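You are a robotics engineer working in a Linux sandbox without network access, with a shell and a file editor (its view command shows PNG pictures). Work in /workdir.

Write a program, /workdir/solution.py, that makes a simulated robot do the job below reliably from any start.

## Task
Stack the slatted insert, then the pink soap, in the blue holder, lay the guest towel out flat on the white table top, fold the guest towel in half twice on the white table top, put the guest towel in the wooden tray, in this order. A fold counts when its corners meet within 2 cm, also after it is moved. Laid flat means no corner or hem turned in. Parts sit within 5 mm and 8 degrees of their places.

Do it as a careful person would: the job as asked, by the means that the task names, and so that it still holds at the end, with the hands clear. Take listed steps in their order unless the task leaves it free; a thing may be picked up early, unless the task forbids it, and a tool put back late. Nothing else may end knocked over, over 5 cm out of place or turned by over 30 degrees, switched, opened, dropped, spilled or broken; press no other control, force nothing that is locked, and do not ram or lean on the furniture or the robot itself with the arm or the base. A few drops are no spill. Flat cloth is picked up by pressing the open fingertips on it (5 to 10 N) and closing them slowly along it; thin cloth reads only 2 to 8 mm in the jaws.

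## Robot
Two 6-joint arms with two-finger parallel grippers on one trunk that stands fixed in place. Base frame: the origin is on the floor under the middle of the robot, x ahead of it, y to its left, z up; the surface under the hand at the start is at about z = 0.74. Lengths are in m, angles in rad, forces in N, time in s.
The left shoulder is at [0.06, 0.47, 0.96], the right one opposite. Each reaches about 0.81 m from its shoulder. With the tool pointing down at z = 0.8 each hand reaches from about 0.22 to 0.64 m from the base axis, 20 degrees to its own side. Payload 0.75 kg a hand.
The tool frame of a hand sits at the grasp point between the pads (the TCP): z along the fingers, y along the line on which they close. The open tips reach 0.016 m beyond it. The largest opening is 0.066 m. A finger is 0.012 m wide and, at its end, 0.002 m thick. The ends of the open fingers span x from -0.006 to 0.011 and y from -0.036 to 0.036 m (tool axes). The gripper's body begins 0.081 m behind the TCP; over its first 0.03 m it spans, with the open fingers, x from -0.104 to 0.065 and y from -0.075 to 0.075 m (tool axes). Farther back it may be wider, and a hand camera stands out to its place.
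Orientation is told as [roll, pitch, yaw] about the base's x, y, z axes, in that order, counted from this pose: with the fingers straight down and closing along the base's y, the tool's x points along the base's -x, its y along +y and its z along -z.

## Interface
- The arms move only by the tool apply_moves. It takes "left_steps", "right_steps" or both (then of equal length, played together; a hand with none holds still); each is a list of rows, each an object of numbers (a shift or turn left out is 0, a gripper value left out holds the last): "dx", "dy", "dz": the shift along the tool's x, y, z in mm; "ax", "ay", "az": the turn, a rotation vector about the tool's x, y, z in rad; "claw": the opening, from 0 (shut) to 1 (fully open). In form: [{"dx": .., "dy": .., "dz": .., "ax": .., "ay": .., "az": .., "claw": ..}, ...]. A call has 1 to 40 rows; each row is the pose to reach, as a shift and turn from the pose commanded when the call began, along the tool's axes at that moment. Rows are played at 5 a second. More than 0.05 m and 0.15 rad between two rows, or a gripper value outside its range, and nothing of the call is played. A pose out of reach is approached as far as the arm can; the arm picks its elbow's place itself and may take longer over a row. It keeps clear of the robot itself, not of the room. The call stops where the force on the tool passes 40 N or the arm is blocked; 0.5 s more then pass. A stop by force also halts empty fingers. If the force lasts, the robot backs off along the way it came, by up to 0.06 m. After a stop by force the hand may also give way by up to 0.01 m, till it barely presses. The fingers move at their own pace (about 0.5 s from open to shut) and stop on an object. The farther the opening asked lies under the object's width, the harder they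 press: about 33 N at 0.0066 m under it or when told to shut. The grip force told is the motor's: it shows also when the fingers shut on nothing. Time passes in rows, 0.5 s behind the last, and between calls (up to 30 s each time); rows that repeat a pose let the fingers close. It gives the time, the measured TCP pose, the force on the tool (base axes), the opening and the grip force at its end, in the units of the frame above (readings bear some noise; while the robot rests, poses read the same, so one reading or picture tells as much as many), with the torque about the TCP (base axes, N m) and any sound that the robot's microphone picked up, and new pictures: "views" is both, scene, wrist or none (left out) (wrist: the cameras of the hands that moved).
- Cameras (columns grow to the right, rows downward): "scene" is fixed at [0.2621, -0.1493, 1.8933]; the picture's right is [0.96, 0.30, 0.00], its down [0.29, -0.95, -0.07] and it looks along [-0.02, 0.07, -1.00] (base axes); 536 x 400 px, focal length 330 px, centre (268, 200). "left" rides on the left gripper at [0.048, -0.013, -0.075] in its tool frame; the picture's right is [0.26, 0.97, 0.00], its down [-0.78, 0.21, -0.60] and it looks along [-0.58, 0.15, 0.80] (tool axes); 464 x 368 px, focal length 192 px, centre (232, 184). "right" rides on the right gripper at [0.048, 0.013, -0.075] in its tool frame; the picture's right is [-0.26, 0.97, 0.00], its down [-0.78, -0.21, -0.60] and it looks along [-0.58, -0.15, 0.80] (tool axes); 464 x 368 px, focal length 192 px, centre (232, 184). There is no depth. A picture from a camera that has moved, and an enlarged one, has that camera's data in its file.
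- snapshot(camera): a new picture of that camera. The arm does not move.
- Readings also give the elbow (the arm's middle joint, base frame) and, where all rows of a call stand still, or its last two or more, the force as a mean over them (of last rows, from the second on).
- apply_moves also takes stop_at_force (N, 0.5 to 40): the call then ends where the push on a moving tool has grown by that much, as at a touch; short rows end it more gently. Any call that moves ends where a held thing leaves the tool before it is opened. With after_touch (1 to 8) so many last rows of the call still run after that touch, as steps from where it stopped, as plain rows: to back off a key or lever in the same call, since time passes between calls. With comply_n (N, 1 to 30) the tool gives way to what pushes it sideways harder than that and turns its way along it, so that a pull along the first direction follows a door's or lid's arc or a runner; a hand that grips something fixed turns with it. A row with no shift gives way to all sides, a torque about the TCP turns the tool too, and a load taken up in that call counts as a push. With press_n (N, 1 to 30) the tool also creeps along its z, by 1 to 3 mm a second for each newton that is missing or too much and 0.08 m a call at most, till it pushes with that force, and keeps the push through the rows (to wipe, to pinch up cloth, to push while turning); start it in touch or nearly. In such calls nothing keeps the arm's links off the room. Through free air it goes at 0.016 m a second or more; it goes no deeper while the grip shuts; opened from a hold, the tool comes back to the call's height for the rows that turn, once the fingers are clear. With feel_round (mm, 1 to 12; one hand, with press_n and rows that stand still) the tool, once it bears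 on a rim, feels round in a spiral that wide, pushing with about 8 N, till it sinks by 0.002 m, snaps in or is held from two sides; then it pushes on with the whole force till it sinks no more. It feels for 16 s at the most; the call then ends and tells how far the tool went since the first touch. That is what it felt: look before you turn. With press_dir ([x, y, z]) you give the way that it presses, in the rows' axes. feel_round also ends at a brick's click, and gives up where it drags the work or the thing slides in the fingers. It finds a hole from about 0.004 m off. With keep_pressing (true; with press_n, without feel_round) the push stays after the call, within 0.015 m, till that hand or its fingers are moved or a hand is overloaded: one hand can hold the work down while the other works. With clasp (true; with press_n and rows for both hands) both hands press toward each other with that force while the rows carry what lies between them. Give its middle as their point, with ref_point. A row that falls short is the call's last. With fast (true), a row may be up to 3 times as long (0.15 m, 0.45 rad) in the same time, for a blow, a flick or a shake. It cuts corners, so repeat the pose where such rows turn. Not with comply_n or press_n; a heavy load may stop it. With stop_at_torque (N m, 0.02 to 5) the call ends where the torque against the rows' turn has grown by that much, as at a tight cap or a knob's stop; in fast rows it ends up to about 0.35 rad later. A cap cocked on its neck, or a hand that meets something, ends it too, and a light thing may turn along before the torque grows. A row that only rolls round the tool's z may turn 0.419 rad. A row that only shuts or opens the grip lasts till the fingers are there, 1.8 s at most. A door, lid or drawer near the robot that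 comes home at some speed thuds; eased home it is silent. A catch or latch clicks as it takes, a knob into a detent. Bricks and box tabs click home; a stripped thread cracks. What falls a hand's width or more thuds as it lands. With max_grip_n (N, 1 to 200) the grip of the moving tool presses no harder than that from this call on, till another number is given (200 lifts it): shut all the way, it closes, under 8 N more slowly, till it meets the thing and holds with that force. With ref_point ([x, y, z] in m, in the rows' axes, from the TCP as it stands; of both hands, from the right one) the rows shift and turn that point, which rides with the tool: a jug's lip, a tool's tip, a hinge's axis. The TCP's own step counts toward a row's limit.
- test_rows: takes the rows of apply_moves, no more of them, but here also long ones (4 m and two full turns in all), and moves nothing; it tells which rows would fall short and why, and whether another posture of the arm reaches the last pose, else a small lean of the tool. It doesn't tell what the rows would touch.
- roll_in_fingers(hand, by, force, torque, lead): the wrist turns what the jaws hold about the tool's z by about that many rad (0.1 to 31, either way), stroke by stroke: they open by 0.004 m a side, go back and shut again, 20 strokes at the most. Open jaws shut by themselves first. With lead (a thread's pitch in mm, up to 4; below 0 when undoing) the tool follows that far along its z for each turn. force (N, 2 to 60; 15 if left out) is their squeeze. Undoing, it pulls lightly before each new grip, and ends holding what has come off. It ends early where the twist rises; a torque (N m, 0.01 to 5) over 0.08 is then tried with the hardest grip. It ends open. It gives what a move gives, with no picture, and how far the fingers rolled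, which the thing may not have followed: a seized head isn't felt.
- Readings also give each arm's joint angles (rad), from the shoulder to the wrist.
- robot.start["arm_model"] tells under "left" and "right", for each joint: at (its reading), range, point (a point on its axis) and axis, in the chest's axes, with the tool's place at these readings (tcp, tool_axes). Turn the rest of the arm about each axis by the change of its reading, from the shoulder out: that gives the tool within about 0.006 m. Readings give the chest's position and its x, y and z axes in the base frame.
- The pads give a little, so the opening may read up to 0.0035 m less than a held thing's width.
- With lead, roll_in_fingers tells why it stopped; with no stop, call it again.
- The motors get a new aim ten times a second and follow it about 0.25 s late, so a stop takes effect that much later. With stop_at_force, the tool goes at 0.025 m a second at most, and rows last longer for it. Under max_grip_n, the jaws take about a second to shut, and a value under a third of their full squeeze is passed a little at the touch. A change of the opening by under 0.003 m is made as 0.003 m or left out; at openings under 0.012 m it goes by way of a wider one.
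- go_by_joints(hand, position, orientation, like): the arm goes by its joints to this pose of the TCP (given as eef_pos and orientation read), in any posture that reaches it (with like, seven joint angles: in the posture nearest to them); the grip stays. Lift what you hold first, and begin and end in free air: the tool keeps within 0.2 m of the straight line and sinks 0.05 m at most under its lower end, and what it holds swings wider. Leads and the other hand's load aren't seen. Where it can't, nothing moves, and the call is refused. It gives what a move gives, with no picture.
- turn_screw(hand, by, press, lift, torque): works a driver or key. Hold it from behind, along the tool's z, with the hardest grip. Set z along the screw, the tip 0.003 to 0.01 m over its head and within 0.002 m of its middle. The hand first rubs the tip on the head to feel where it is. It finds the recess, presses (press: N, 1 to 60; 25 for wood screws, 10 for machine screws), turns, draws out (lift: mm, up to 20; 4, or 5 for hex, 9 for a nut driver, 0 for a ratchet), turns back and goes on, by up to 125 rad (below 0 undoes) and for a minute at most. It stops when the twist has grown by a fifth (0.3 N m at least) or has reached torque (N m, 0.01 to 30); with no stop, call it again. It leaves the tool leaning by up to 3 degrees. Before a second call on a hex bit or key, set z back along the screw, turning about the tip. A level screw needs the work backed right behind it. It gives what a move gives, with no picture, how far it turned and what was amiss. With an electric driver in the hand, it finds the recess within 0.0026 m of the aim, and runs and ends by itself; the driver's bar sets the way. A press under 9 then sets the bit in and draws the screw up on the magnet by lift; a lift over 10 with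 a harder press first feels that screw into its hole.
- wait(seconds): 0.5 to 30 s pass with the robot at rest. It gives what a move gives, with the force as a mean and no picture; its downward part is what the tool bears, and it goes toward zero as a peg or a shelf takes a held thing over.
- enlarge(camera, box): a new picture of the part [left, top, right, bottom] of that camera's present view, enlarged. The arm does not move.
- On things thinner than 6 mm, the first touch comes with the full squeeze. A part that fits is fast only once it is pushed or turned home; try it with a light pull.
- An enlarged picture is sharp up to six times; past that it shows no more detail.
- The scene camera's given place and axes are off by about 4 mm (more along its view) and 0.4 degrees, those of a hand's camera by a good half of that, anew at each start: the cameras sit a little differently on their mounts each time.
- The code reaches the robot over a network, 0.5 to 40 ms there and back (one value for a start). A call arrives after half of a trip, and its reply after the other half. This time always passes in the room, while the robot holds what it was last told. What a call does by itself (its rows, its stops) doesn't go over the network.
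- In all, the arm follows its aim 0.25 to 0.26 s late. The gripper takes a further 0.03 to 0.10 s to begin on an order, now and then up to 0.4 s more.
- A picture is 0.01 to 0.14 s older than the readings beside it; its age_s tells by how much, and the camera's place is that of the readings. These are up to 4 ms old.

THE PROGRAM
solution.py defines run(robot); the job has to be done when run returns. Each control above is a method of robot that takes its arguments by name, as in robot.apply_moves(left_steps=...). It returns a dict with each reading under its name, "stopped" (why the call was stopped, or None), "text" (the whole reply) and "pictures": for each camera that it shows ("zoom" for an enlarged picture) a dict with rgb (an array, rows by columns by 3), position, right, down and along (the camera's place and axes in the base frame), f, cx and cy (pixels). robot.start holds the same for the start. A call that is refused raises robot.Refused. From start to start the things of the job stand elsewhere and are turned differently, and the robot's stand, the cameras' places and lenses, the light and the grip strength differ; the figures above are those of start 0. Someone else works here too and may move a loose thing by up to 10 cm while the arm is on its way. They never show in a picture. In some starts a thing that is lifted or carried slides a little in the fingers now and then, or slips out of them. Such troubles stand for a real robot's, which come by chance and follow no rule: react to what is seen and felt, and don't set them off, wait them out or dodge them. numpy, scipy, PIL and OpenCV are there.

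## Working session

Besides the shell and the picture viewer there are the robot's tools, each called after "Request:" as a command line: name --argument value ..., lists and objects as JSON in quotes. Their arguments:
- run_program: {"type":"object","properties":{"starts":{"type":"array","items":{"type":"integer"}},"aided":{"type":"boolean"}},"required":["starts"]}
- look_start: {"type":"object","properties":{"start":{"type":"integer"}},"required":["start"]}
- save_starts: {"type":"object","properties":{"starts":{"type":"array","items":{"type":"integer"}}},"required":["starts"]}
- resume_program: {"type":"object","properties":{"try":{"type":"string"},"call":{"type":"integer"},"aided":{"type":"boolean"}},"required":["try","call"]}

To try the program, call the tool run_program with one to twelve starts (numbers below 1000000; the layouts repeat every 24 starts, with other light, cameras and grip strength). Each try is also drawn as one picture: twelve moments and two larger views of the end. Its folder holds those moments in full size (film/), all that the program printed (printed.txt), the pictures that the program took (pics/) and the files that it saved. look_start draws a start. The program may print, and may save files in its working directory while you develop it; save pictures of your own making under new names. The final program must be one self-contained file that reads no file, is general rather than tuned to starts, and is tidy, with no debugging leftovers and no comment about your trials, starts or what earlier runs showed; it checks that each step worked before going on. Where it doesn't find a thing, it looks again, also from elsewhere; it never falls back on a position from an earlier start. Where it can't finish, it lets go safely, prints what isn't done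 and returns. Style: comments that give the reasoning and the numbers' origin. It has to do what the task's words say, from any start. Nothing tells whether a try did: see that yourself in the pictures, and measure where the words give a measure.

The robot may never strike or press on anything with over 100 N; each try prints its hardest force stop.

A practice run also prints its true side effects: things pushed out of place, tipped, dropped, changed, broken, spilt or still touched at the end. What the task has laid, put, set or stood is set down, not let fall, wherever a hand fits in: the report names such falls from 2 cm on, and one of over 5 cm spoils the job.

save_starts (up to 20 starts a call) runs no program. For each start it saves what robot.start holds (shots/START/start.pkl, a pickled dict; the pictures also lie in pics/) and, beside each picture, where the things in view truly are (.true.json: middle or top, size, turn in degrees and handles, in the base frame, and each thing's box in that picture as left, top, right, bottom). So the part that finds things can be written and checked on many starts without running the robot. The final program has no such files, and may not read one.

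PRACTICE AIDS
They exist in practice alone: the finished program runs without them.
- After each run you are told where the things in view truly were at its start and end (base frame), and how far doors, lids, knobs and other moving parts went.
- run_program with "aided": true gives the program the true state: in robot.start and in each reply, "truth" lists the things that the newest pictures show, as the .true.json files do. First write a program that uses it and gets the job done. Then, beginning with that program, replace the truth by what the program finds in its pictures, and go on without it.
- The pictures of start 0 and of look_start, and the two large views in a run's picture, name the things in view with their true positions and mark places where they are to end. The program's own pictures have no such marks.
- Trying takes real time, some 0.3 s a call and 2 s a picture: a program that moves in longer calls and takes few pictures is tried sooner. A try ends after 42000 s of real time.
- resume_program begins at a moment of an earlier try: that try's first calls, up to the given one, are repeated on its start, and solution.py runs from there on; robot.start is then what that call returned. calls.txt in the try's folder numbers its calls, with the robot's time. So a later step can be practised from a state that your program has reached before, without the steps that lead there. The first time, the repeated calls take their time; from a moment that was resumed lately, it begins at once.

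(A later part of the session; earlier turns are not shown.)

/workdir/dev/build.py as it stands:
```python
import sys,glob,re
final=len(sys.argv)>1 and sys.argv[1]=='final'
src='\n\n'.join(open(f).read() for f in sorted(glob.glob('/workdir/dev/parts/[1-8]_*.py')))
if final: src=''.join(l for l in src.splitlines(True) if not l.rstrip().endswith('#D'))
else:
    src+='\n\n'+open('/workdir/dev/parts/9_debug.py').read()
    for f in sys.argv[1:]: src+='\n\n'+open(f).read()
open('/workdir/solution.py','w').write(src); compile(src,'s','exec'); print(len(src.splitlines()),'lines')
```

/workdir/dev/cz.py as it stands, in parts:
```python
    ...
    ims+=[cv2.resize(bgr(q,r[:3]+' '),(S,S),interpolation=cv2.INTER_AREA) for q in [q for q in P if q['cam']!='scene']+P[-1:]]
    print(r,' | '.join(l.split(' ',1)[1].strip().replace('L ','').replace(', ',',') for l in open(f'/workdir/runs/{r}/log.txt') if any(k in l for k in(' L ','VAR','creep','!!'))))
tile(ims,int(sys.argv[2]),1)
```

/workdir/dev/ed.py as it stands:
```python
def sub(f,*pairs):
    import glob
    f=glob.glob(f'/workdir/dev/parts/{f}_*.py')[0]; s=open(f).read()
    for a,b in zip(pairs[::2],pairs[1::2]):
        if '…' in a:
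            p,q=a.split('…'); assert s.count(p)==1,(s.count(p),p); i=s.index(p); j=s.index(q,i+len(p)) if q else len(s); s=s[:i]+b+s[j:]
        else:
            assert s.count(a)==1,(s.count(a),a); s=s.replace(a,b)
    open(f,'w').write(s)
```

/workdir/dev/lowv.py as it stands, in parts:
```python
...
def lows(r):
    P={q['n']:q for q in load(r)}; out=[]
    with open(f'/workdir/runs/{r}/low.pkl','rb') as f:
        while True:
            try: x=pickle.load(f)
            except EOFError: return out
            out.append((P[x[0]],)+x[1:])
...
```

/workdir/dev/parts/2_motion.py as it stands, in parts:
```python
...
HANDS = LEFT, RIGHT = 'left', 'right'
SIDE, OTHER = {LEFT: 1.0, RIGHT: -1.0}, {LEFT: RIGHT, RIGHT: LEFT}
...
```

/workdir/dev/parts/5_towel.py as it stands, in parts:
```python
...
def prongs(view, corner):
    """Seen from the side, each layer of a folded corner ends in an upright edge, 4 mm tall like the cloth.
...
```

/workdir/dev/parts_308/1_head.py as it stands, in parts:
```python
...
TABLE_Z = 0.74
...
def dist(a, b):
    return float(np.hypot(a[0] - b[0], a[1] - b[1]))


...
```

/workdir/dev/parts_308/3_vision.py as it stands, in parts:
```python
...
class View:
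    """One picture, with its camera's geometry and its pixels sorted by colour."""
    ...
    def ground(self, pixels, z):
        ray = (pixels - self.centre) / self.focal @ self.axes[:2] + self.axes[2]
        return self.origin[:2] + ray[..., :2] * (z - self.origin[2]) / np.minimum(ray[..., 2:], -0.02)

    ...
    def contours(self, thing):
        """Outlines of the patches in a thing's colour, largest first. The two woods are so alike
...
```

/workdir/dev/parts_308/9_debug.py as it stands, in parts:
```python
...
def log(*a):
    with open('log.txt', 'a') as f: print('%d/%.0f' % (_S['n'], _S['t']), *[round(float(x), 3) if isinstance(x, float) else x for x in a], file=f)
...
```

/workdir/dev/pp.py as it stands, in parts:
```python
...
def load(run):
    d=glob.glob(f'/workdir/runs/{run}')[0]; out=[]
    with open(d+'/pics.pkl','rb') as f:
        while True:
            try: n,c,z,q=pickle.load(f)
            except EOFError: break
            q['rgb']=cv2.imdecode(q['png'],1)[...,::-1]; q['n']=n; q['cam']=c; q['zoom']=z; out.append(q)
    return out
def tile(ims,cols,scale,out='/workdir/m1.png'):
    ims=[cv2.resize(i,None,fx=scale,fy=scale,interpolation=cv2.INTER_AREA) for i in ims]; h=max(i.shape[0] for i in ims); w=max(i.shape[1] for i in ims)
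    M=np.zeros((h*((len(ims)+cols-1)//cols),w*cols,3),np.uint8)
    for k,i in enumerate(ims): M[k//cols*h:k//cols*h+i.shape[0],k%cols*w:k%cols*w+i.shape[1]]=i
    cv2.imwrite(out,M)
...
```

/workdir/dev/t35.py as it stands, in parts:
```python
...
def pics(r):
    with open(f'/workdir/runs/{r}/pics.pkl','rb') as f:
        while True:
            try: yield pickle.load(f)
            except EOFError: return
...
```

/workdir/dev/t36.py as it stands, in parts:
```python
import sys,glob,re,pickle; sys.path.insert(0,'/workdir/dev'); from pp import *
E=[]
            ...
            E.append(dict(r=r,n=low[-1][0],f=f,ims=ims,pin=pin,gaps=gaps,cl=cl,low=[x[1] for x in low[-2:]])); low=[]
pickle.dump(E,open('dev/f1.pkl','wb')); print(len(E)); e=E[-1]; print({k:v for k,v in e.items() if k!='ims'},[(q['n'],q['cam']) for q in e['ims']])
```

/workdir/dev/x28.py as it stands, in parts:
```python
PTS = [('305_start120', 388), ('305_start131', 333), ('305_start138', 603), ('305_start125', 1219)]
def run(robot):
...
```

```bash
cd /workdir; cat > dev/t37.py <<'EOF'
import sys,re,pickle; sys.path.insert(0,'/workdir/dev'); from pp import *
E=pickle.load(open('dev/f1.pkl','rb'))
R=[]
for e in E:
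    try:
        rows=[]
        for l in e['low']:
            v=np.array(re.findall(r'-?\d+',l.split('lower')[1]),float); est=v[:4].reshape(2,2); c=v[4:].reshape(4,3)
            c=c[np.argsort(c[:,2])]; lo=c[:2][np.argsort(-c[:2,1])]; up=c[2:][np.argsort(-c[2:,1])]
            rows.append((est,lo,up))
    except Exception as x: continue
    (e0,l0,u0),(e1,l1,u1)=rows
    e['rel']=u1-np.c_[e0[:,0]-50,e0[:,1].mean()+np.array([192,-192]),[800,800]]; e['err']=e1-l1[:,:2]
    R.append(e)
    if int(e['r'][:3])>=292: print(e['r'].replace('_start','s'),e['n'],'R',e['f'][0],e['rel'][1].round().astype(int),e['err'][1].astype(int),' L',e['f'][1],e['rel'][0].round().astype(int),e['err'][0].astype(int),e['gaps'].split('gaps')[1])
pickle.dump(R,open('dev/f1.pkl','wb'))
S=sorted([e for e in R if e['r'][:3]=='305'],key=lambda e:e['f'][0][0])
ims=[]
for e in S:
    im=np.ascontiguousarray(e['ims'][3]['rgb'][40:300,110:370,::-1]); cv2.putText(im,str(e['f'][0]),(4,20),0,.6,(0,255,255),2); ims.append(im)
tile(ims,6,1)
EOF
python3 dev/t37.py
```

```text
292s103 375 R [21, 9] [ 21 -18  -1] [-4  3]  L [8, -6] [10 -8 11] [-4  2]  [36, 23]
292s103 1081 R [9, -2] [ 25 -32   0] [-2  2]  L [28, -24] [  8 -18  -6] [-1  0]  [23, 40]
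292s103 1254 R [13, 7] [ 19 -16  -5] [-2  2]  L [4, -7] [12 -5  9] [-4  2]  [40, 23]
292s107 230 R [6, 2] [  6 -18  -2] [12  3]  L [9, -12] [-4 -8  6] [12 -2]  [29, 23]
292s107 470 R [12, 2] [  8 -18  -2] [13  2]  L [12, -12] [-3 -8  4] [11 -2]  [32, 24]
292s107 747 R [-3, -6] [  7 -18   0] [10  1]  L [19, -19] [-2 -8 15] [10 -3]  [38, 28]
292s107 931 R [3, -9] [  9 -16  -1] [11 -1]  L [10, -13] [ -4 -10  11] [11 -3]  [25, 24]
292s107 1171 R [14, -3] [ 10 -15   3] [ 9 -1]  L [16, -18] [ -8 -11  10] [12 -2]  [20, 28]
292s109 331 R [11, 5] [23 -7 -3] [-7 -6]  L [0, -5] [19  0  8] [-8 -6]  [43, 39]
292s109 596 R [15, 5] [23 -7 -5] [-8 -4]  L [21, -18] [19  4 13] [-11  -8]  [30, 39]
292s109 892 R [16, 7] [ 24 -11   2] [-8 -6]  L [8, -6] [14 -7 18] [-8 -8]  [27, 43]
292s109 1129 R [0, -3] [ 26 -14  -1] [-8 -4]  L [6, -10] [17 -2  4] [-9 -7]  [25, 27]
292s112 313 R [3, -3] [ 20 -14   2] [-2 -1]  L [11, -17] [  8 -12  15] [-2 -1]  [43, 19]
292s112 568 R [5, -3] [ 25 -19   3] [-1  0]  L [18, -13] [  7 -12  16] [-1 -2]  [27, 22]
292s112 830 R [5, -2] [ 24 -16   4] [-2  1]  L [2, -7] [ 8 -6  2] [ 0 -2]  [29, 21]
292s112 1034 R [2, 0] [ 22 -16   1] [ 0 -1]  L [5, -10] [ 6 -8 -3] [ 2 -2]  [19, 27]
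292s112 1258 R [27, 7] [ 25 -20   5] [-1  1]  L [4, -11] [  1 -17  18] [ 0 -1]  [38, 29]
292s112 1462 R [30, 3] [ 26 -22  17] [0 3]  L [25, -23] [  5 -10   6] [-2  0]  [26, 40]
292s116 292 R [-5, -7] [ 18 -22   2] [3 7]  L [7, -13] [  5 -12   2] [-1  0]  [30, 25]
292s116 507 R [6, -2] [ 25 -22   1] [3 8]  L [4, -8] [  5 -14   0] [0 1]  [27, 21]
292s116 702 R [4, -2] [ 25 -22   2] [2 7]  L [8, -11] [  6 -12  -3] [1 0]  [30, 21]
292s116 902 R [30, 6] [ 25 -28  11] [1 7]  L [17, -15] [  3 -15   1] [0 3]  [25, 40]
292s97 209 R [21, 5] [ 19 -23   2] [1 5]  L [23, -17] [12 -9 12] [0 4]  [42, 34]
292s97 447 R [25, -8] [ 22 -25   5] [17  0]  L [10, -19] [  7 -18   4] [-3  7]  [25, 34]
292s97 651 R [5, 0] [ 24 -19   7] [-2  5]  L [5, -8] [ 11 -11   2] [-1  3]  [28, 25]
292s97 1062 R [25, 13] [ 27 -26  16] [0 7]  L [24, -13] [  9 -12   2] [-1  1]  [25, 39]
292s97 1362 R [5, -4] [ 26 -20   3] [-1  4]  L [5, -6] [  9 -12   9] [-4  5]  [34, 25]
305s120 310 R [-5, -6] [  0 -14   0] [11 -6]  L [0, -12] [-7 -8  5] [12 -8]  [27, 21]
305s120 556 R [9, -6] [  5 -16   2] [12 -5]  L [17, -17] [-6  0 10] [12 -6]  [39, 33]
305s125 304 R [-3, -7] [ 14 -18   4] [-2 -1]  L [0, -9] [ 7 -8  5] [-3 -5]  [27, 25]
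305s125 515 R [-2, -4] [ 16 -20   8] [-1 -1]  L [9, -12] [ 6 -6  5] [-3 -6]  [20, 25]
305s125 712 R [12, 0] [ 17 -22  10] [-1  0]  L [18, -19] [ 7 -6  3] [-3 -7]  [25, 35]
305s125 895 R [22, 12] [ 13 -18   6] [-1 -1]  L [0, -5] [ 8 -4 10] [-5 -4]  [40, 25]
305s125 1142 R [1, -3] [ 10 -18  10] [-2 -1]  L [15, -20] [ 5 -6  3] [-3 -8]  [25, 25]
305s125 1602 R [12, 3] [ 13 -22  15] [0 0]  L [15, -20] [ 6 -4  2] [-1 -7]  [32, 37]
305s125 2081 R [11, 2] [ 11 -18   6] [-2 -1]  L [12, -12] [ 8 -4 15] [-5 -7]  [32, 22]
305s125 2268 R [4, -2] [  8 -18   5] [-1  0]  L [6, -14] [ 6 -8 17] [-3 -5]  [25, 25]
305s125 2541 R [-6, -7] [  9 -20  10] [-2 -1]  L [19, -22] [ 5 -4  3] [-2 -8]  [25, 30]
305s131 237 R [-3, -10] [ 10 -26   9] [4 3]  L [16, -17] [ 10 -18  10] [-4  3]  [24, 48]
305s131 487 R [-1, -5] [ 14 -21  10] [-1  1]  L [-2, -11] [  7 -17   2] [0 3]  [34, 20]
305s131 670 R [13, 5] [ 16 -26   2] [2 3]  L [20, -23] [  5 -17   4] [0 3]  [20, 37]
305s138 272 R [12, 3] [  4 -20   2] [5 3]  L [21, -18] [ 1 -8  4] [ 7 -2]  [46, 27]
305s138 530 R [-11, -11] [  2 -24   7] [6 3]  L [11, -19] [  1 -14   4] [ 3 -1]  [27, 27]
```

View /workdir/m1.png

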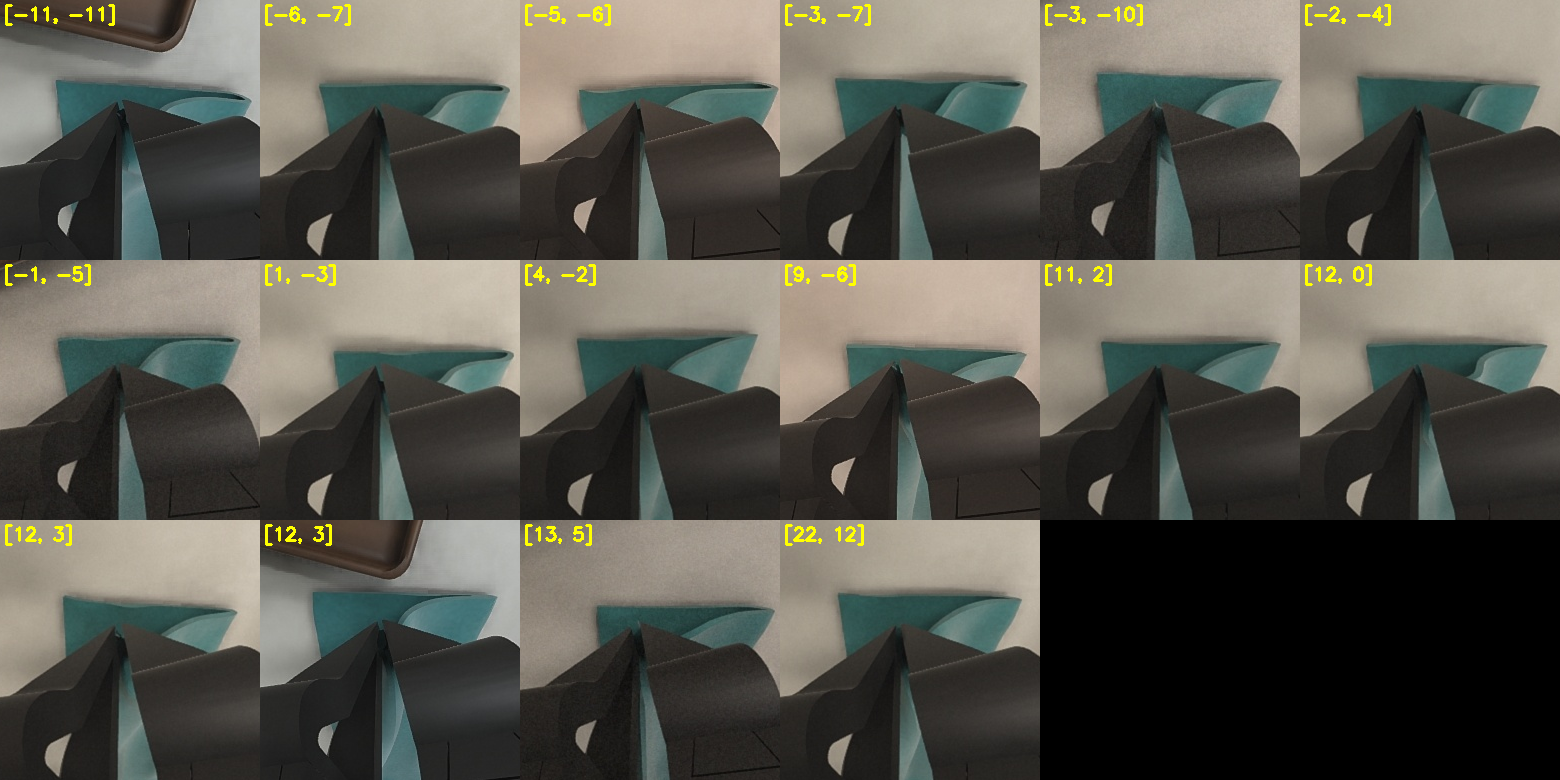

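```bash
cd /workdir; cat dev/f2.py; python3 dev/f2.py 283 292 305 | cut -c1-170
```

```text
"f2.py runs : fold details in the quarter's own axes (u along, v left), layers L1..L4 relative to L2"
import sys,glob,re,json,numpy as np
for a in sys.argv[1:]:
  for d in sorted(glob.glob(f'/workdir/runs/{a}*')):
    L=open(d+'/log.txt').read().splitlines(); order=None; C=None; out=''; half=''
    for l in L:
        n=l.split('/')[0]; t=l.split(' ',1)[1].strip()
        if t.startswith('cloth') and 'TRUE' in t:
            v=re.findall(r'\[\[.*\]\]|\[[^\[\]]*\]',t); spot,size,C=[np.array(json.loads(x)) for x in v]
        if t.startswith('lower'): Z=np.array(json.loads(t[t.index(']] ')+3:]))[:,2]
        if t.startswith('FOLD1'): f1='F1'+''.join('(%s,%s)'%m for m in re.findall(r'\[(-?\d+), (-?\d+),',t))
        if t.startswith('NOTE g'): g=t[5:].split('z')[0]
        if t.startswith('end ['):
            if 'Z' not in dir(): Z=C[:,2]; f1=''
            far=np.flatnonzero(C[:,0]>400); near=np.flatnonzero(C[:,0]<=400)
            order=list(far[np.argsort(Z[far])])+list(near[np.argsort(-Z[near])]); first=True
        if t.startswith('half'): v=t.split(); half='len%s@%s'%(int(v[4])-int(v[3]),v[5])
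        if t.startswith('REL 2') and order:
            an=spot[2]/1000; R=np.array([[np.cos(an),np.sin(an)],[-np.sin(an),np.cos(an)]]); c=((C[order]-C[order[1]])[:,:2]@R.T).round().astype(int)
            if first: out+='\n%s:%s %s %s %s %dx%d'%(d.split('/')[-1].replace('_start','s'),n,f1,g,half,*size); first=False
            out+=' | '+' '.join('%d,%d'%tuple(c[k]) for k in (0,2,3))+' Q'+t.split()[-1]
        if t.startswith('nip'): out+=' n'
    print(out[1:])
283s75:679 F1(14,10)(4,11) g50/92 len194@-46 209x142 | 7,-18 18,-8 -6,-5 Q24 | 6,-17 18,-8 -5,-4 Q23
283s75:902 F1(-2,-3)(-7,-7) g53/90 len198@-75 202x141 | -3,3 -3,-4 -13,-2 Q13 | -2,3 -2,-4 -14,-1 Q14 n n | -4,21 -1,-9 -13,-4 Q30
283s82:530 F1(6,3)(-2,-7) g24/119 len196@-59 199x158 | 0,-7 -9,-34 -25,-15 Q35
283s86:362 F1(1,-6)(1,-10) g68/64 len202@-54 205x140 | -6,-2 2,-8 -16,-4 Q18 | -6,-1 1,-7 -17,-4 Q18
283s86:603 F1(7,-3)(3,9) g52/77 len190@-52 208x144 | -3,-5 19,-13 2,-10 Q23 | -3,-7 19,-14 2,-10 Q23
283s86:839 F1(-9,1)(-5,-12) g62/67 len198@-40 201x149 | 1,9 -11,1 -22,12 Q26 | 2,10 -10,0 -22,13 Q25
283s87:291 F1(-4,5)(-4,-12) g56/112 len200@-41 202x145 | 5,2 -2,-2 -18,0 Q23 | 4,2 -2,-3 -19,0 Q23
283s87:486 F1(-2,-6)(9,-17) g56/84 len196@-49 198x145 | -5,3 -13,6 -12,7 Q14 | -6,4 -13,7 -12,7 Q15 n n | -8,16 -10,3 -13,4 Q18
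283s90:325 F1(11,7)(-1,-5) g47/95 len197@-42 201x151 | 4,-11 6,1 -12,5 Q23
283s90:517 F1(14,2)(14,-12) g32/40 len192@-56 199x147 | 0,-14 -93,-81 -18,4 Q124
283s90:696 F1(28,3)(2,-9) g25/65 len191@-41 206x153 | 1,-26 12,3 -6,6 Q32
283s90:879 F1(20,3)(10,-14) g30/47 len194@-43 200x146 | 0,-14 -3,9 -16,4 Q24 | 0,-14 -3,9 -15,3 Q24
292s103:429 F1(21,9)(8,-6) g54/58 len197@-63 203x151 | 4,-20 3,0 -14,2 Q29
292s107:284 F1(6,2)(9,-12) g52/96 len196@-75 203x148 | 1,-6 0,-4 -14,-5 Q15
292s107:524 F1(12,2)(12,-12) g53/86 len194@-64 212x148 | -1,-13 9,-7 -8,-3 Q17
292s107:804 F1(-3,-6)(19,-19) g55/101 len197@-45 211x145 | -8,1 8,0 -6,-10 Q17
292s107:989 F1(3,-9)(10,-13) g62/110 len205@-41 210x152 | -9,-2 0,5 -12,6 Q14 n n | -11,20 1,3 -13,6 Q23
292s107:1223 F1(14,-3)(16,-18) g46/78 len196@-63 201x148 | -7,-13 -8,1 -7,-29 Q30 | -7,-13 -8,1 -7,-29 Q30 | -7,-13 -8,1 -7,-29 Q30 | -7,-13 -8,1 -7,-29 Q30 | -7,-13 -8,1
292s109:388 F1(11,5)(0,-5) g55/80 len197@-55 206x147 | 3,-13 9,-2 -10,-4 Q19 | 3,-12 9,0 -11,-2 Q20
292s109:944 F1(16,7)(8,-6) g64/92 len193@-67 196x145 | 3,-17 3,2 -3,-2 Q19 | 3,-17 3,2 -4,-3 Q18
292s109:1182 F1(0,-3)(6,-10) g53/89 len190@-59 202x145 | -4,1 8,-4 3,0 Q13 | -3,2 9,-4 3,-1 Q13
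292s112:366 F1(3,-3)(11,-17) g58/99 len196@-49 210x147 | -3,-2 11,-14 -9,-4 Q22 | -4,-3 12,-13 -9,-4 Q23
292s112:620 F1(5,-3)(18,-13) g45/128 len197@-55 205x144 | -4,-4 4,-14 -17,-6 Q22 | -4,-4 2,-14 -17,-7 Q21
292s112:919 F1(5,-2)(2,-7) g61/86 len196@-66 201x153 | -4,-3 -1,-1 -20,8 Q21 | -4,-3 -1,0 -20,8 Q21
292s112:1088 F1(2,0)(5,-10) g51/82 len198@-40 214x148 | -3,-2 -27,2 -35,5 Q36
292s112:1312 F1(27,7)(4,-11) g54/80 len194@-62 204x160 | 5,-26 6,2 -18,10 Q42
292s116:346 F1(-5,-7)(7,-13) g61/103 len200@-44 203x145 | -5,1 0,5 -17,5 Q17
292s116:559 F1(6,-2)(4,-8) g53/68 len196@-62 203x141 | -2,-4 4,-2 -15,-3 Q19
292s116:755 F1(4,-2)(8,-11) g55/67 len194@-52 206x143 | -2,-4 9,-3 -13,-2 Q22
292s116:954 F1(30,6)(17,-15) g59/547 len191@-48 205x157 | 3,-30 14,-18 -5,-10 Q30
292s97:260 F1(21,5)(23,-17) g62/67 len195@-58 199x144 | -1,-20 -7,2 -16,-5 Q23 | 0,-20 -6,3 -16,-4 Q23
292s97:502 F1(25,-8)(10,-19) g56/62 len195@-40 208x151 | -8,4 10,-13 3,-12 Q25 | -8,3 10,-13 2,-12 Q24
292s97:745 F1(5,0)(5,-8) g62/92 len194@-58 209x146 | -1,-5 12,-14 -4,-6 Q18 | -1,-4 13,-13 -5,-5 Q19
292s97:1115 F1(25,13)(24,-13) g67/73 len195@-73 199x152 | 4,-24 -13,7 -15,-9 Q35 | 3,-25 -13,7 -17,-8 Q36
305s120:370 F1(-5,-6)(0,-12) g48/108 len197@-51 203x142 | -6,6 0,1 -11,1 Q11 | -6,6 0,1 -11,1 Q11 n n | -12,24 -1,-1 -14,4 Q27
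305s120:612 F1(9,-6)(17,-17) g66/123 len196@-45 202x143 | -7,-8 -10,4 -9,-9 Q13 | -7,-8 -10,4 -9,-9 Q13 n n | -8,3 -9,3 -14,-1 Q14 | -8,2 -9,2 -14,-2 Q15 | -8,2 -9,2 -14,
305s125:367 F1(-3,-7)(0,-9) g50/115 len199@-42 205x143 | -6,3 7,-9 -4,-8 Q17
305s125:567 F1(-2,-4)(9,-12) g55/80 len197@-76 199x147 | -5,2 -11,-2 -20,-2 Q20
305s125:769 F1(12,0)(18,-19) g65/77 len196@-65 201x148 | -5,-10 -19,12 -19,4 Q26
305s125:952 F1(22,12)(0,-5) g50/83 len195@-76 199x147 | 8,-21 5,-3 -9,1 Q28
305s125:1201 F1(1,-3)(15,-20) g65/77 len195@-63 201x146 | -5,-1 -1,5 -10,-8 Q16 | -5,-1 -1,5 -10,-8 Q16 n n n | -4,0 -3,4 -10,-7 Q13 | -4,0 -3,4 -10,-7 Q13 n n n n | -12,
305s125:1663 F1(12,3)(15,-20) g57/107 len198@-41 202x151 | -1,-13 -19,11 -25,-3 Q31
305s125:2143 F1(11,2)(12,-12) g47/95 len196@-57 202x145 | 0,-12 3,1 -12,-1 Q16
305s125:2329 F1(4,-2)(6,-14) g50/103 len195@-54 207x143 | -3,-4 7,-5 -9,1 Q17
305s125:2597 F1(-6,-7)(19,-22) g63/75 len196@-61 200x149 | -8,5 -20,12 -20,3 Q23
305s131:297 F1(-3,-10)(16,-17) g65/99 len196@-56 203x140 | -9,3 3,2 -5,0 Q12 | -9,3 3,2 -5,0 Q12 | -10,4 2,3 -6,1 Q12 n n | -13,19 4,-1 -5,-1 Q26
305s131:546 F1(-1,-5)(-2,-11) g54/82 len195@-55 211x141 | -6,3 11,0 -9,4 Q20
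305s138:328 F1(12,3)(21,-18) g57/67 len213@-39 210x146 | 1,-13 -22,0 -29,-15 Q33
305s138:585 F1(-11,-11)(11,-19) g65/84 len196@-60 199x142 | -10,10 -12,6 -10,-2 Q14 | -10,10 -12,6 -10,-2 Q14 n n | -15,35 -7,3 -10,1 Q38
```

```bash
cd /workdir; python3 dev/f2.py 268 280 283 292 305 > dev/f2.txt; cat > dev/t38.py <<'EOF'
import re,numpy as np
from scipy.optimize import minimize
np.set_printoptions(precision=2,suppress=True,linewidth=160)
D=[]
for l in open('dev/f2.txt'):
    m=re.match(r'(\d+)s(\d+):\d+ F1\((-?\d+),(-?\d+)\)\((-?\d+),(-?\d+)\) g(\d+)/(\d+) len(\d+)@(-?\d+) \S+ \| (\S+ \S+ \S+) Q(\d+)',l)
    if m:
        g=m.groups(); r=[int(x) for x in g[:10]]+[int(x) for x in re.findall(r'-?\d+',g[10])]
        if r[6]>=40 and r[7]>=50 and int(g[11])<60 and 185<r[8]<215: D.append(r)
D=np.array(D,float); X=D[:,2:6]; Y=D[:,10:16]; print(len(D),'F1 mean',X.mean(0),'sd',X.std(0),'\nY mean',Y.mean(0),'sd',Y.std(0))
Xc=X-X.mean(0); B=np.linalg.lstsq(Xc,Y-Y.mean(0),rcond=None)[0]; res=Y-Y.mean(0)-Xc@B; print(B,'\nres',res.std(0)); print(np.corrcoef(res.T))
rng=np.random.default_rng(0); N=6000
def Q(y):
    c=np.stack([y[:,0:2],0*y[:,0:2],y[:,2:4],y[:,4:6]],1); return np.linalg.norm(c[:,:,None]-c[:,None],axis=3).max((1,2))
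r=rng.multivariate_normal(np.zeros(6),np.cov(res.T),N); lag=np.array([0,7,2,0,0,4])+rng.normal(size=(N,6))*[2,2.5,1.5,1.5,1.5,2.5]
z=rng.normal(size=(N,6))
for name,s,k in (('now',9,1),('F1 4',4,1),('F1 0',0,1),('res half',9,.5),('both',4,.5)):
    dx=np.c_[s*z[:,0]+2*z[:,4],.6*s*z[:,0]+2*z[:,1],.85*s*z[:,2]+2*z[:,5],-.5*s*z[:,2]+2*z[:,3]]
    def P(m,soft=1):
        y=Y.mean(0)+(dx+m[:4])@B+r*k+np.array([0,0,m[4],m[5],m[4],m[5]]); q=np.maximum(Q(y)+.5,Q(y+lag)); return np.mean(1/(1+np.exp((q-18.5)/soft)))
    o=minimize(lambda m:-P(m)+1e-4*m@m,np.zeros(6)); print(name,round(P(o.x,.1),2),'F1 aim',o.x[:4]+X.mean(0),o.x[4:],'at 305 aims',round(P(np.r_[D[D[:,0]==305,2:6].mean(0)-X.mean(0),0,0],.1),2))
EOF
python3 dev/t38.py 2>&1 | grep -v Warn
```

```text
56 F1 mean [  5.    -1.48   8.34 -12.36] sd [9.75 5.76 7.24 6.2 ] 
Y mean [ -2.88  -4.45   1.38  -1.64 -10.77  -2.14] sd [ 4.54  9.34 11.27  7.45  8.31  7.29]
[[-0.02 -0.51  0.53 -0.27  0.39 -0.18]
 [ 0.76 -0.65 -1.19  0.54 -1.1   0.34]
 [-0.1  -0.27 -0.25  0.17  0.02 -0.41]
 [ 0.03 -0.18  0.91 -0.46  0.47 -0.25]] 
res [1.08 2.76 9.25 6.61 7.23 6.58]
[[ 1.   -0.04  0.27 -0.18  0.06  0.1 ]
 [-0.04  1.   -0.03 -0.05  0.12  0.  ]
 [ 0.27 -0.03  1.   -0.35  0.78 -0.01]
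 [-0.18 -0.05 -0.35  1.   -0.11  0.59]
 [ 0.06  0.12  0.78 -0.11  1.   -0.09]
 [ 0.1   0.   -0.01  0.59 -0.09  1.  ]]
now 0.38 F1 aim [  5.06   0.07   9.74 -25.9 ] [13.12 -4.28] at 305 aims 0.26
F1 4 0.56 F1 aim [  5.4    0.25   8.93 -27.97] [14.85 -4.88] at 305 aims 0.38
F1 0 0.63 F1 aim [  5.09   0.53   9.   -28.79] [15.77 -5.13] at 305 aims 0.42
res half 0.58 F1 aim [  5.34  -0.81  12.05 -24.93] [10.9  -3.92] at 305 aims 0.44
both 0.85 F1 aim [  4.44  -0.7   12.33 -24.97] [11.12 -3.33] at 305 aims 0.68
```

```bash
cd /workdir; cat > dev/t39.py <<'EOF'
import sys,glob,pickle,re; import numpy as np, cv2
src='\n\n'.join(open(f).read() for f in sorted(glob.glob('/workdir/dev/parts/[1-8]_*.py')))
exec(''.join(l for l in src.splitlines(True) if not l.rstrip().endswith('#D')))
np.set_printoptions(precision=2,suppress=True,linewidth=160)
E=[e for e in pickle.load(open('dev/f1.pkl','rb')) if len(e['ims'])==4 and int(e['r'][:3])>=280]
rows=[]
for e in E:
    v=np.array(re.findall(r'-?\d+',e['low'][1].split('lower')[1]),float); c=v[4:].reshape(4,3); c=c[np.argsort(c[:,2])]; lo=c[:2][np.argsort(-c[:2,1])]; up=c[2:][np.argsort(-c[2:,1])]
    for k,h in enumerate(HANDS):
        V=View(e['ims'][2+k]); edge=np.vstack(V.contours('towel')); g=V.ground(edge,.745); g=g[np.linalg.norm(g-V.origin[:2],axis=1)<.25]
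        cor=g[np.argmax(g@[1,SIDE[h]])]; fo=g[np.argmax(g@[-1,SIDE[h]*.5])]
        rows.append((e['r']+h,e['f'][1-k][0],e['f'][1-k][1]*-SIDE[h],dist(cor,fo)*1000,up[k,0]-lo[k,0],(up[k,1]-lo[k,1])*-SIDE[h],up[k,2]))
keys=[r[0] for r in rows]; A=np.array([r[1:] for r in rows]); B=A.copy()
for k in set(keys):
    m=np.array([x==k for x in keys]); B[m]-=A[m].mean(0)
    if m.sum()>4: print(k,' '.join('%d:%d(%d)'%(a[0],a[2],a[3]) for a in A[m][np.argsort(A[m][:,0])]))
print(np.corrcoef(B.T),B.std(0))
EOF
python3 dev/t39.py
```

```text
292_start107right -3:133(-34) 3:133(-29) 6:132(-41) 12:133(-43) 14:134(-29)
292_start97right 5:137(-37) 5:137(-28) 21:139(-35) 25:113(-19) 25:137(-34)
292_start112right 2:133(-33) 3:132(-32) 5:133(-41) 5:132(-28) 27:135(-39) 30:131(-28)
305_start125right -6:149(-44) -3:145(-48) -2:139(-46) 1:145(-36) 4:136(-47) 11:138(-45) 12:137(-41) 12:138(-38) 22:140(-46)
292_start97left 5:139(-31) 5:137(-40) 10:139(-29) 23:133(-30) 24:132(-28)
292_start107left 9:137(-28) 10:136(-37) 12:136(-22) 16:120(-43) 19:127(-29)
305_start125left 0:136(-33) 0:137(-30) 6:140(-38) 9:143(-28) 12:139(-38) 15:136(-31) 15:138(-41) 18:135(-36) 19:139(-39)
292_start112left 2:138(-39) 4:136(-39) 5:141(-39) 11:138(-48) 18:136(-29) 25:136(-35)
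[[ 1.    0.64 -0.36  0.12 -0.02  0.15]
 [ 0.64  1.   -0.03 -0.3   0.39 -0.05]
 [-0.36 -0.03  1.   -0.32  0.16 -0.02]
 [ 0.12 -0.3  -0.32  1.   -0.73 -0.14]
 [-0.02  0.39  0.16 -0.73  1.    0.11]
 [ 0.15 -0.05 -0.02 -0.14  0.11  1.  ]] [7.14 4.79 4.35 5.73 3.98 4.3 ]
```

```bash
cd /workdir/dev; cat > e41.py <<'EOF'
from ed import sub
sub(5,'[(-0.002, 0.006), (0, 0), (0.002, 0), (-0.002, 0.005)]','[(-0.001, 0.007), (0, 0), (0.002, 0), (-0.001, 0.003)]',
'+ 2.4, TABLE_Z + 0.018','+ 2.4, TABLE_Z + 0.013',
'self.half_length = 0.195','self.half_length = 0.192','0.190, 0.201','0.187, 0.199')
sub(6,'towel.step, 90','towel.step, 130')
EOF
python3 e41.py; cd ..; python3 dev/build.py
```

```text
1632 lines
```

Request:
run_program --starts '[155,162]'

```text
start 155: the program ran to its end; ended at 5346 s after 3450 calls; force stops 0; side effects: none; picture: runs/311_start155/film.png
truly, at the start (base frame, m): soap holder middle [0.538, 0.247, 0.748], turned 157.0 degrees; slatted insert middle [0.515, 0.117, 0.748], turned -148.0 degrees; guest soap middle [0.501, -0.022, 0.753], turned -138.0 degrees; guest towel middle [0.282, 0.222, 0.76], its own corners [[0.294, 0.313, 0.743], [0.23, 0.199, 0.743], [0.308, 0.1, 0.743], [0.389, 0.308, 0.743]], 31% lying open; white table top top [0.52, -0.12, 0.74], turned -90.0 degrees; towel tray top [0.44, -0.353, 0.746], turned -70.0 degrees; wooden tray middle [0.44, -0.353, 0.751], turned -70.0 degrees
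truly, at the end (base frame, m): soap holder middle [0.555, 0.252, 0.748], turned 158.0 degrees; slatted insert middle [0.555, 0.255, 0.754], turned 158.0 degrees; guest soap middle [0.555, 0.253, 0.776], turned 158.0 degrees; guest towel middle [0.444, -0.349, 0.758], its own corners [[0.509, -0.264, 0.768], [0.511, -0.253, 0.749], [0.513, -0.26, 0.756], [0.516, -0.261, 0.761]], 26% lying open; white table top top [0.52, -0.12, 0.74], turned -90.0 degrees; towel tray top [0.44, -0.353, 0.746], turned -70.0 degrees
Done.

start 162: the program ran to its end; ended at 3971 s after 2608 calls; force stops 0; side effects: none; picture: runs/311_start162/film.png
truly, at the start (base frame, m): soap holder middle [0.678, 0.416, 0.748], turned -29.0 degrees; slatted insert middle [0.546, 0.459, 0.748], turned -128.0 degrees; guest soap middle [0.574, 0.293, 0.753], turned -2.0 degrees; guest towel middle [0.373, 0.266, 0.761], its own corners [[0.387, 0.364, 0.743], [0.324, 0.246, 0.743], [0.308, 0.224, 0.784], [0.485, 0.346, 0.743]], 26% lying open; white table top top [0.62, -0.02, 0.74], turned -90.0 degrees; towel tray top [0.536, -0.34, 0.746], turned -99.0 degrees; wooden tray middle [0.536, -0.34, 0.751], turned -99.0 degrees
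truly, at the end (base frame, m): soap holder middle [0.679, 0.406, 0.748], turned -39.0 degrees; slatted insert middle [0.678, 0.405, 0.754], turned -39.0 degrees; guest soap middle [0.68, 0.407, 0.776], turned -40.0 degrees; guest towel middle [0.54, -0.345, 0.758], its own corners [[0.647, -0.296, 0.761], [0.641, -0.294, 0.754], [0.637, -0.292, 0.749], [0.638, -0.29, 0.771]], 26% lying open; white table top top [0.62, -0.02, 0.74], turned -90.0 degrees; towel tray top [0.537, -0.347, 0.746], turned -98.0 degrees
Done.
```

```bash
cd /workdir; python3 dev/sm.py 311; grep -h "prongs\|aims\| top " runs/311_*/log.txt | cut -c1-150
```

```text
* 311s155 3448/5343 ch ci ss cs 94:!row 5 (left hand): held thing left tool; com cs .D .D ....g60/64z0 .M10/16 .n9.6 n8.8/-0.28 .T21 REDO .D .D .D .D .D .D .D ....g56/42z0 .M? REDO D .D .D .D .D .D .919:!pinch did not take cloth .D .D .1013:!pinch did not take cloth ....g48/50z0 .REDO D .D .D .D ....g58/60z0 .M30/28 REDO D .D ....g66/52z0 .REDO D .D .D .D .D .....g64/104z0 .M18/24 REDO D .D .D .D .....g50/88z0 .M20/27 REDO D .D .D .D ....g62/118z0 .M? REDO D .D .D ....g48/108z0 .M? REDO D .D .D ....g28/110z0 2612:!pinch did not take cloth ..g36/76z0 2648:!pinch did not take cloth ..g44/106z0 .M20/26 REDO D .D ....g66/70z0 .M? REDO D .2928:!pinch did not take cloth .D .D .D .....g48/120z0 .M? REDO D .D .D ....g64/84z0 .M8/8 .n10.8 n9.0/-0.28 ..T12 push | Done.
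* 311s162 2605/3968 ci 22:!jaws did not close on insert sh ch 57:!row 7 (left hand): held thing left tool; com ci 73:!row 4 (left hand): held thing left tool; com ci cs .D .D .D ....g96/82z0 .M? REDO D .D .D .D .D .D ...g58/98z0 .M? REDO D .D D ...g84/94z0 .M16/22 REDO D .D .D .D .D .D ....g60/79z0 .M19/21 REDO D .D .D ....g65/82z0 .M? REDO D .D .....g67/74z0 .M? REDO D .D .D .D .D .D .D .D .D .D .D .....g58/91z0 .M20/18 REDO D .D .D .D .D .D ....g46/91z0 .M20/26 REDO D .D .D ....g72/86z0 .M19/20 REDO D .D ....g65/94z0 .M11/15 .n9.1 n9.1/-0.28 ..T15 push | Done.
333/458   prongs [4, 4, 4, 4] 0.173 [[9, -4], [8, -4], [5, -9]]
333/458   aims [13, 193, 0]
373/507   top [[0, 0], [-3, 3], [-11, 18]] [[-12, 10], [-2, 0], [0, 0], [-6, -2]]
718/1062   prongs [2, 2, 2, 2] 1.5 False
718/1062   aims [10, 193, 0]
1335/2094   prongs [4, 4, 4, 5] 0.285 [[13, -18], [-12, 0], [-9, -13]]
1335/2094   aims [16, 191, -2]
1764/2773   prongs [4, 4, 4, 4] 0.16 [[7, -7], [15, -9], [10, -12]]
1764/2773   aims [18, 192, -2]
2005/3155   prongs [4, 4, 4, 4] 0.116 [[4, -2], [13, -15], [0, -12]]
2005/3155   aims [18, 193, 1]
2230/3511   prongs [3, 3, 3, 3] 1.5 False
2230/3511   aims [15, 193, 1]
2441/3833   prongs [4, 3, 3, 3] 1.5 False
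2441/3833   aims [13, 193, 1]
2721/4245   prongs [4, 4, 4, 4] 0.17 [[6, 2], [13, -13], [-5, -5]]
2721/4245   aims [14, 193, 3]
2899/4520   prongs [4, 2, 1, 2] 1.5 False
2899/4520   aims [12, 193, 3]
3159/4924   prongs [5, 5, 3, 3] 1.5 False
3159/4924   aims [9, 193, 3]
3369/5246   prongs [4, 4, 4, 4] 0.115 [[0, 4], [-3, 4], [-6, 0]]
3369/5246   aims [10, 192, 3]
3427/5313   top [[0, 0], [-3, 10]] [[-1, 3], [0, 0], [-1, 0], [-8, -1]]
361/508   prongs [3, 3, 3, 3] 1.5 False
361/508   aims [8, 192, 0]
613/901   prongs [3, 3, 3, 3] 1.5 False
613/901   aims [5, 192, 0]
789/1162   prongs [4, 4, 4, 4] 0.289 [[9, -12], [15, -4], [5, 4]]
789/1162   aims [10, 193, -3]
1059/1593   prongs [4, 4, 4, 3] 0.278 [[7, 7], [13, -7], [8, -11]]
1059/1593   aims [10, 194, 1]
1267/1914   prongs [4, 4, 3, 3] 1.5 False
1267/1914   aims [7, 194, 1]
1475/2222   prongs [3, 3, 3, 4] 1.5 False
1475/2222   aims [5, 194, 1]
1873/2869   prongs [4, 4, 4, 4] 0.264 [[3, 6], [-1, -11], [-5, -12]]
1873/2869   aims [5, 193, 5]
2140/3293   prongs [4, 4, 5, 5] 0.298 [[10, -3], [18, -9], [15, -6]]
2140/3293   aims [7, 195, 5]
2346/3601   prongs [4, 4, 4, 4] 0.186 [[8, 2], [2, 3], [5, -16]]
2346/3601   aims [9, 195, 7]
2529/3870   prongs [4, 4, 4, 4] 0.215 [[5, 6], [11, 2], [2, 5]]
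2529/3870   aims [9, 196, 7]
2587/3940   top [[0, 0], [-12, 5]] [[-14, 5], [-8, 4], [0, 0], [-11, 6]]
```

```bash
cd /workdir; cat > dev/t40.py <<'EOF'
import sys,glob,pickle,re; sys.path.insert(0,'dev'); from pp import *
E=[]
for r in ('311_start155','311_start162','305_start125','305_start138','305_start131','305_start120'):
    L=open(f'runs/{r}/log.txt').read().splitlines(); low={}
    with open(f'runs/{r}/low.pkl','rb') as f:
        while True:
            try: x=pickle.load(f); low[x[0]]=x
            except EOFError: break
    P={}; sc=None
    with open(f'runs/{r}/pics.pkl','rb') as f:
        while True:
            try: n,c,z,q=pickle.load(f)
            except EOFError: break
            if c=='scene' and z: sc=q
            if n in low: P[n]=(q,sc)
    for l in L:
        if 'prongs' in l:
            n=int(l.split('/')[0]); ns=sorted(k for k in low if n-14<k<=n)[-4:]
            E.append(dict(r=r,n=n,l=l,low=[low[k] for k in ns],q=[P[k][0] for k in ns],scene=P[ns[0]][1]))
pickle.dump(E,open('dev/prongs.pkl','wb'))
ims=[]
for e in E:
    if 'False' in e['l'] and e['r'][:3]=='311':
        for q in (e['scene'],e['q'][0],e['q'][3]):
            im=cv2.imdecode(q['png'],1); im=cv2.resize(im,(280,280),interpolation=cv2.INTER_AREA); im=(255*(im/255.)**.7).astype(np.uint8); cv2.putText(im,str(e['n']),(4,20),0,.6,(0,255,255),2); ims.append(im)
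tile(ims,6,1)
EOF
python3 dev/t40.py
```

```text
(no output)
```

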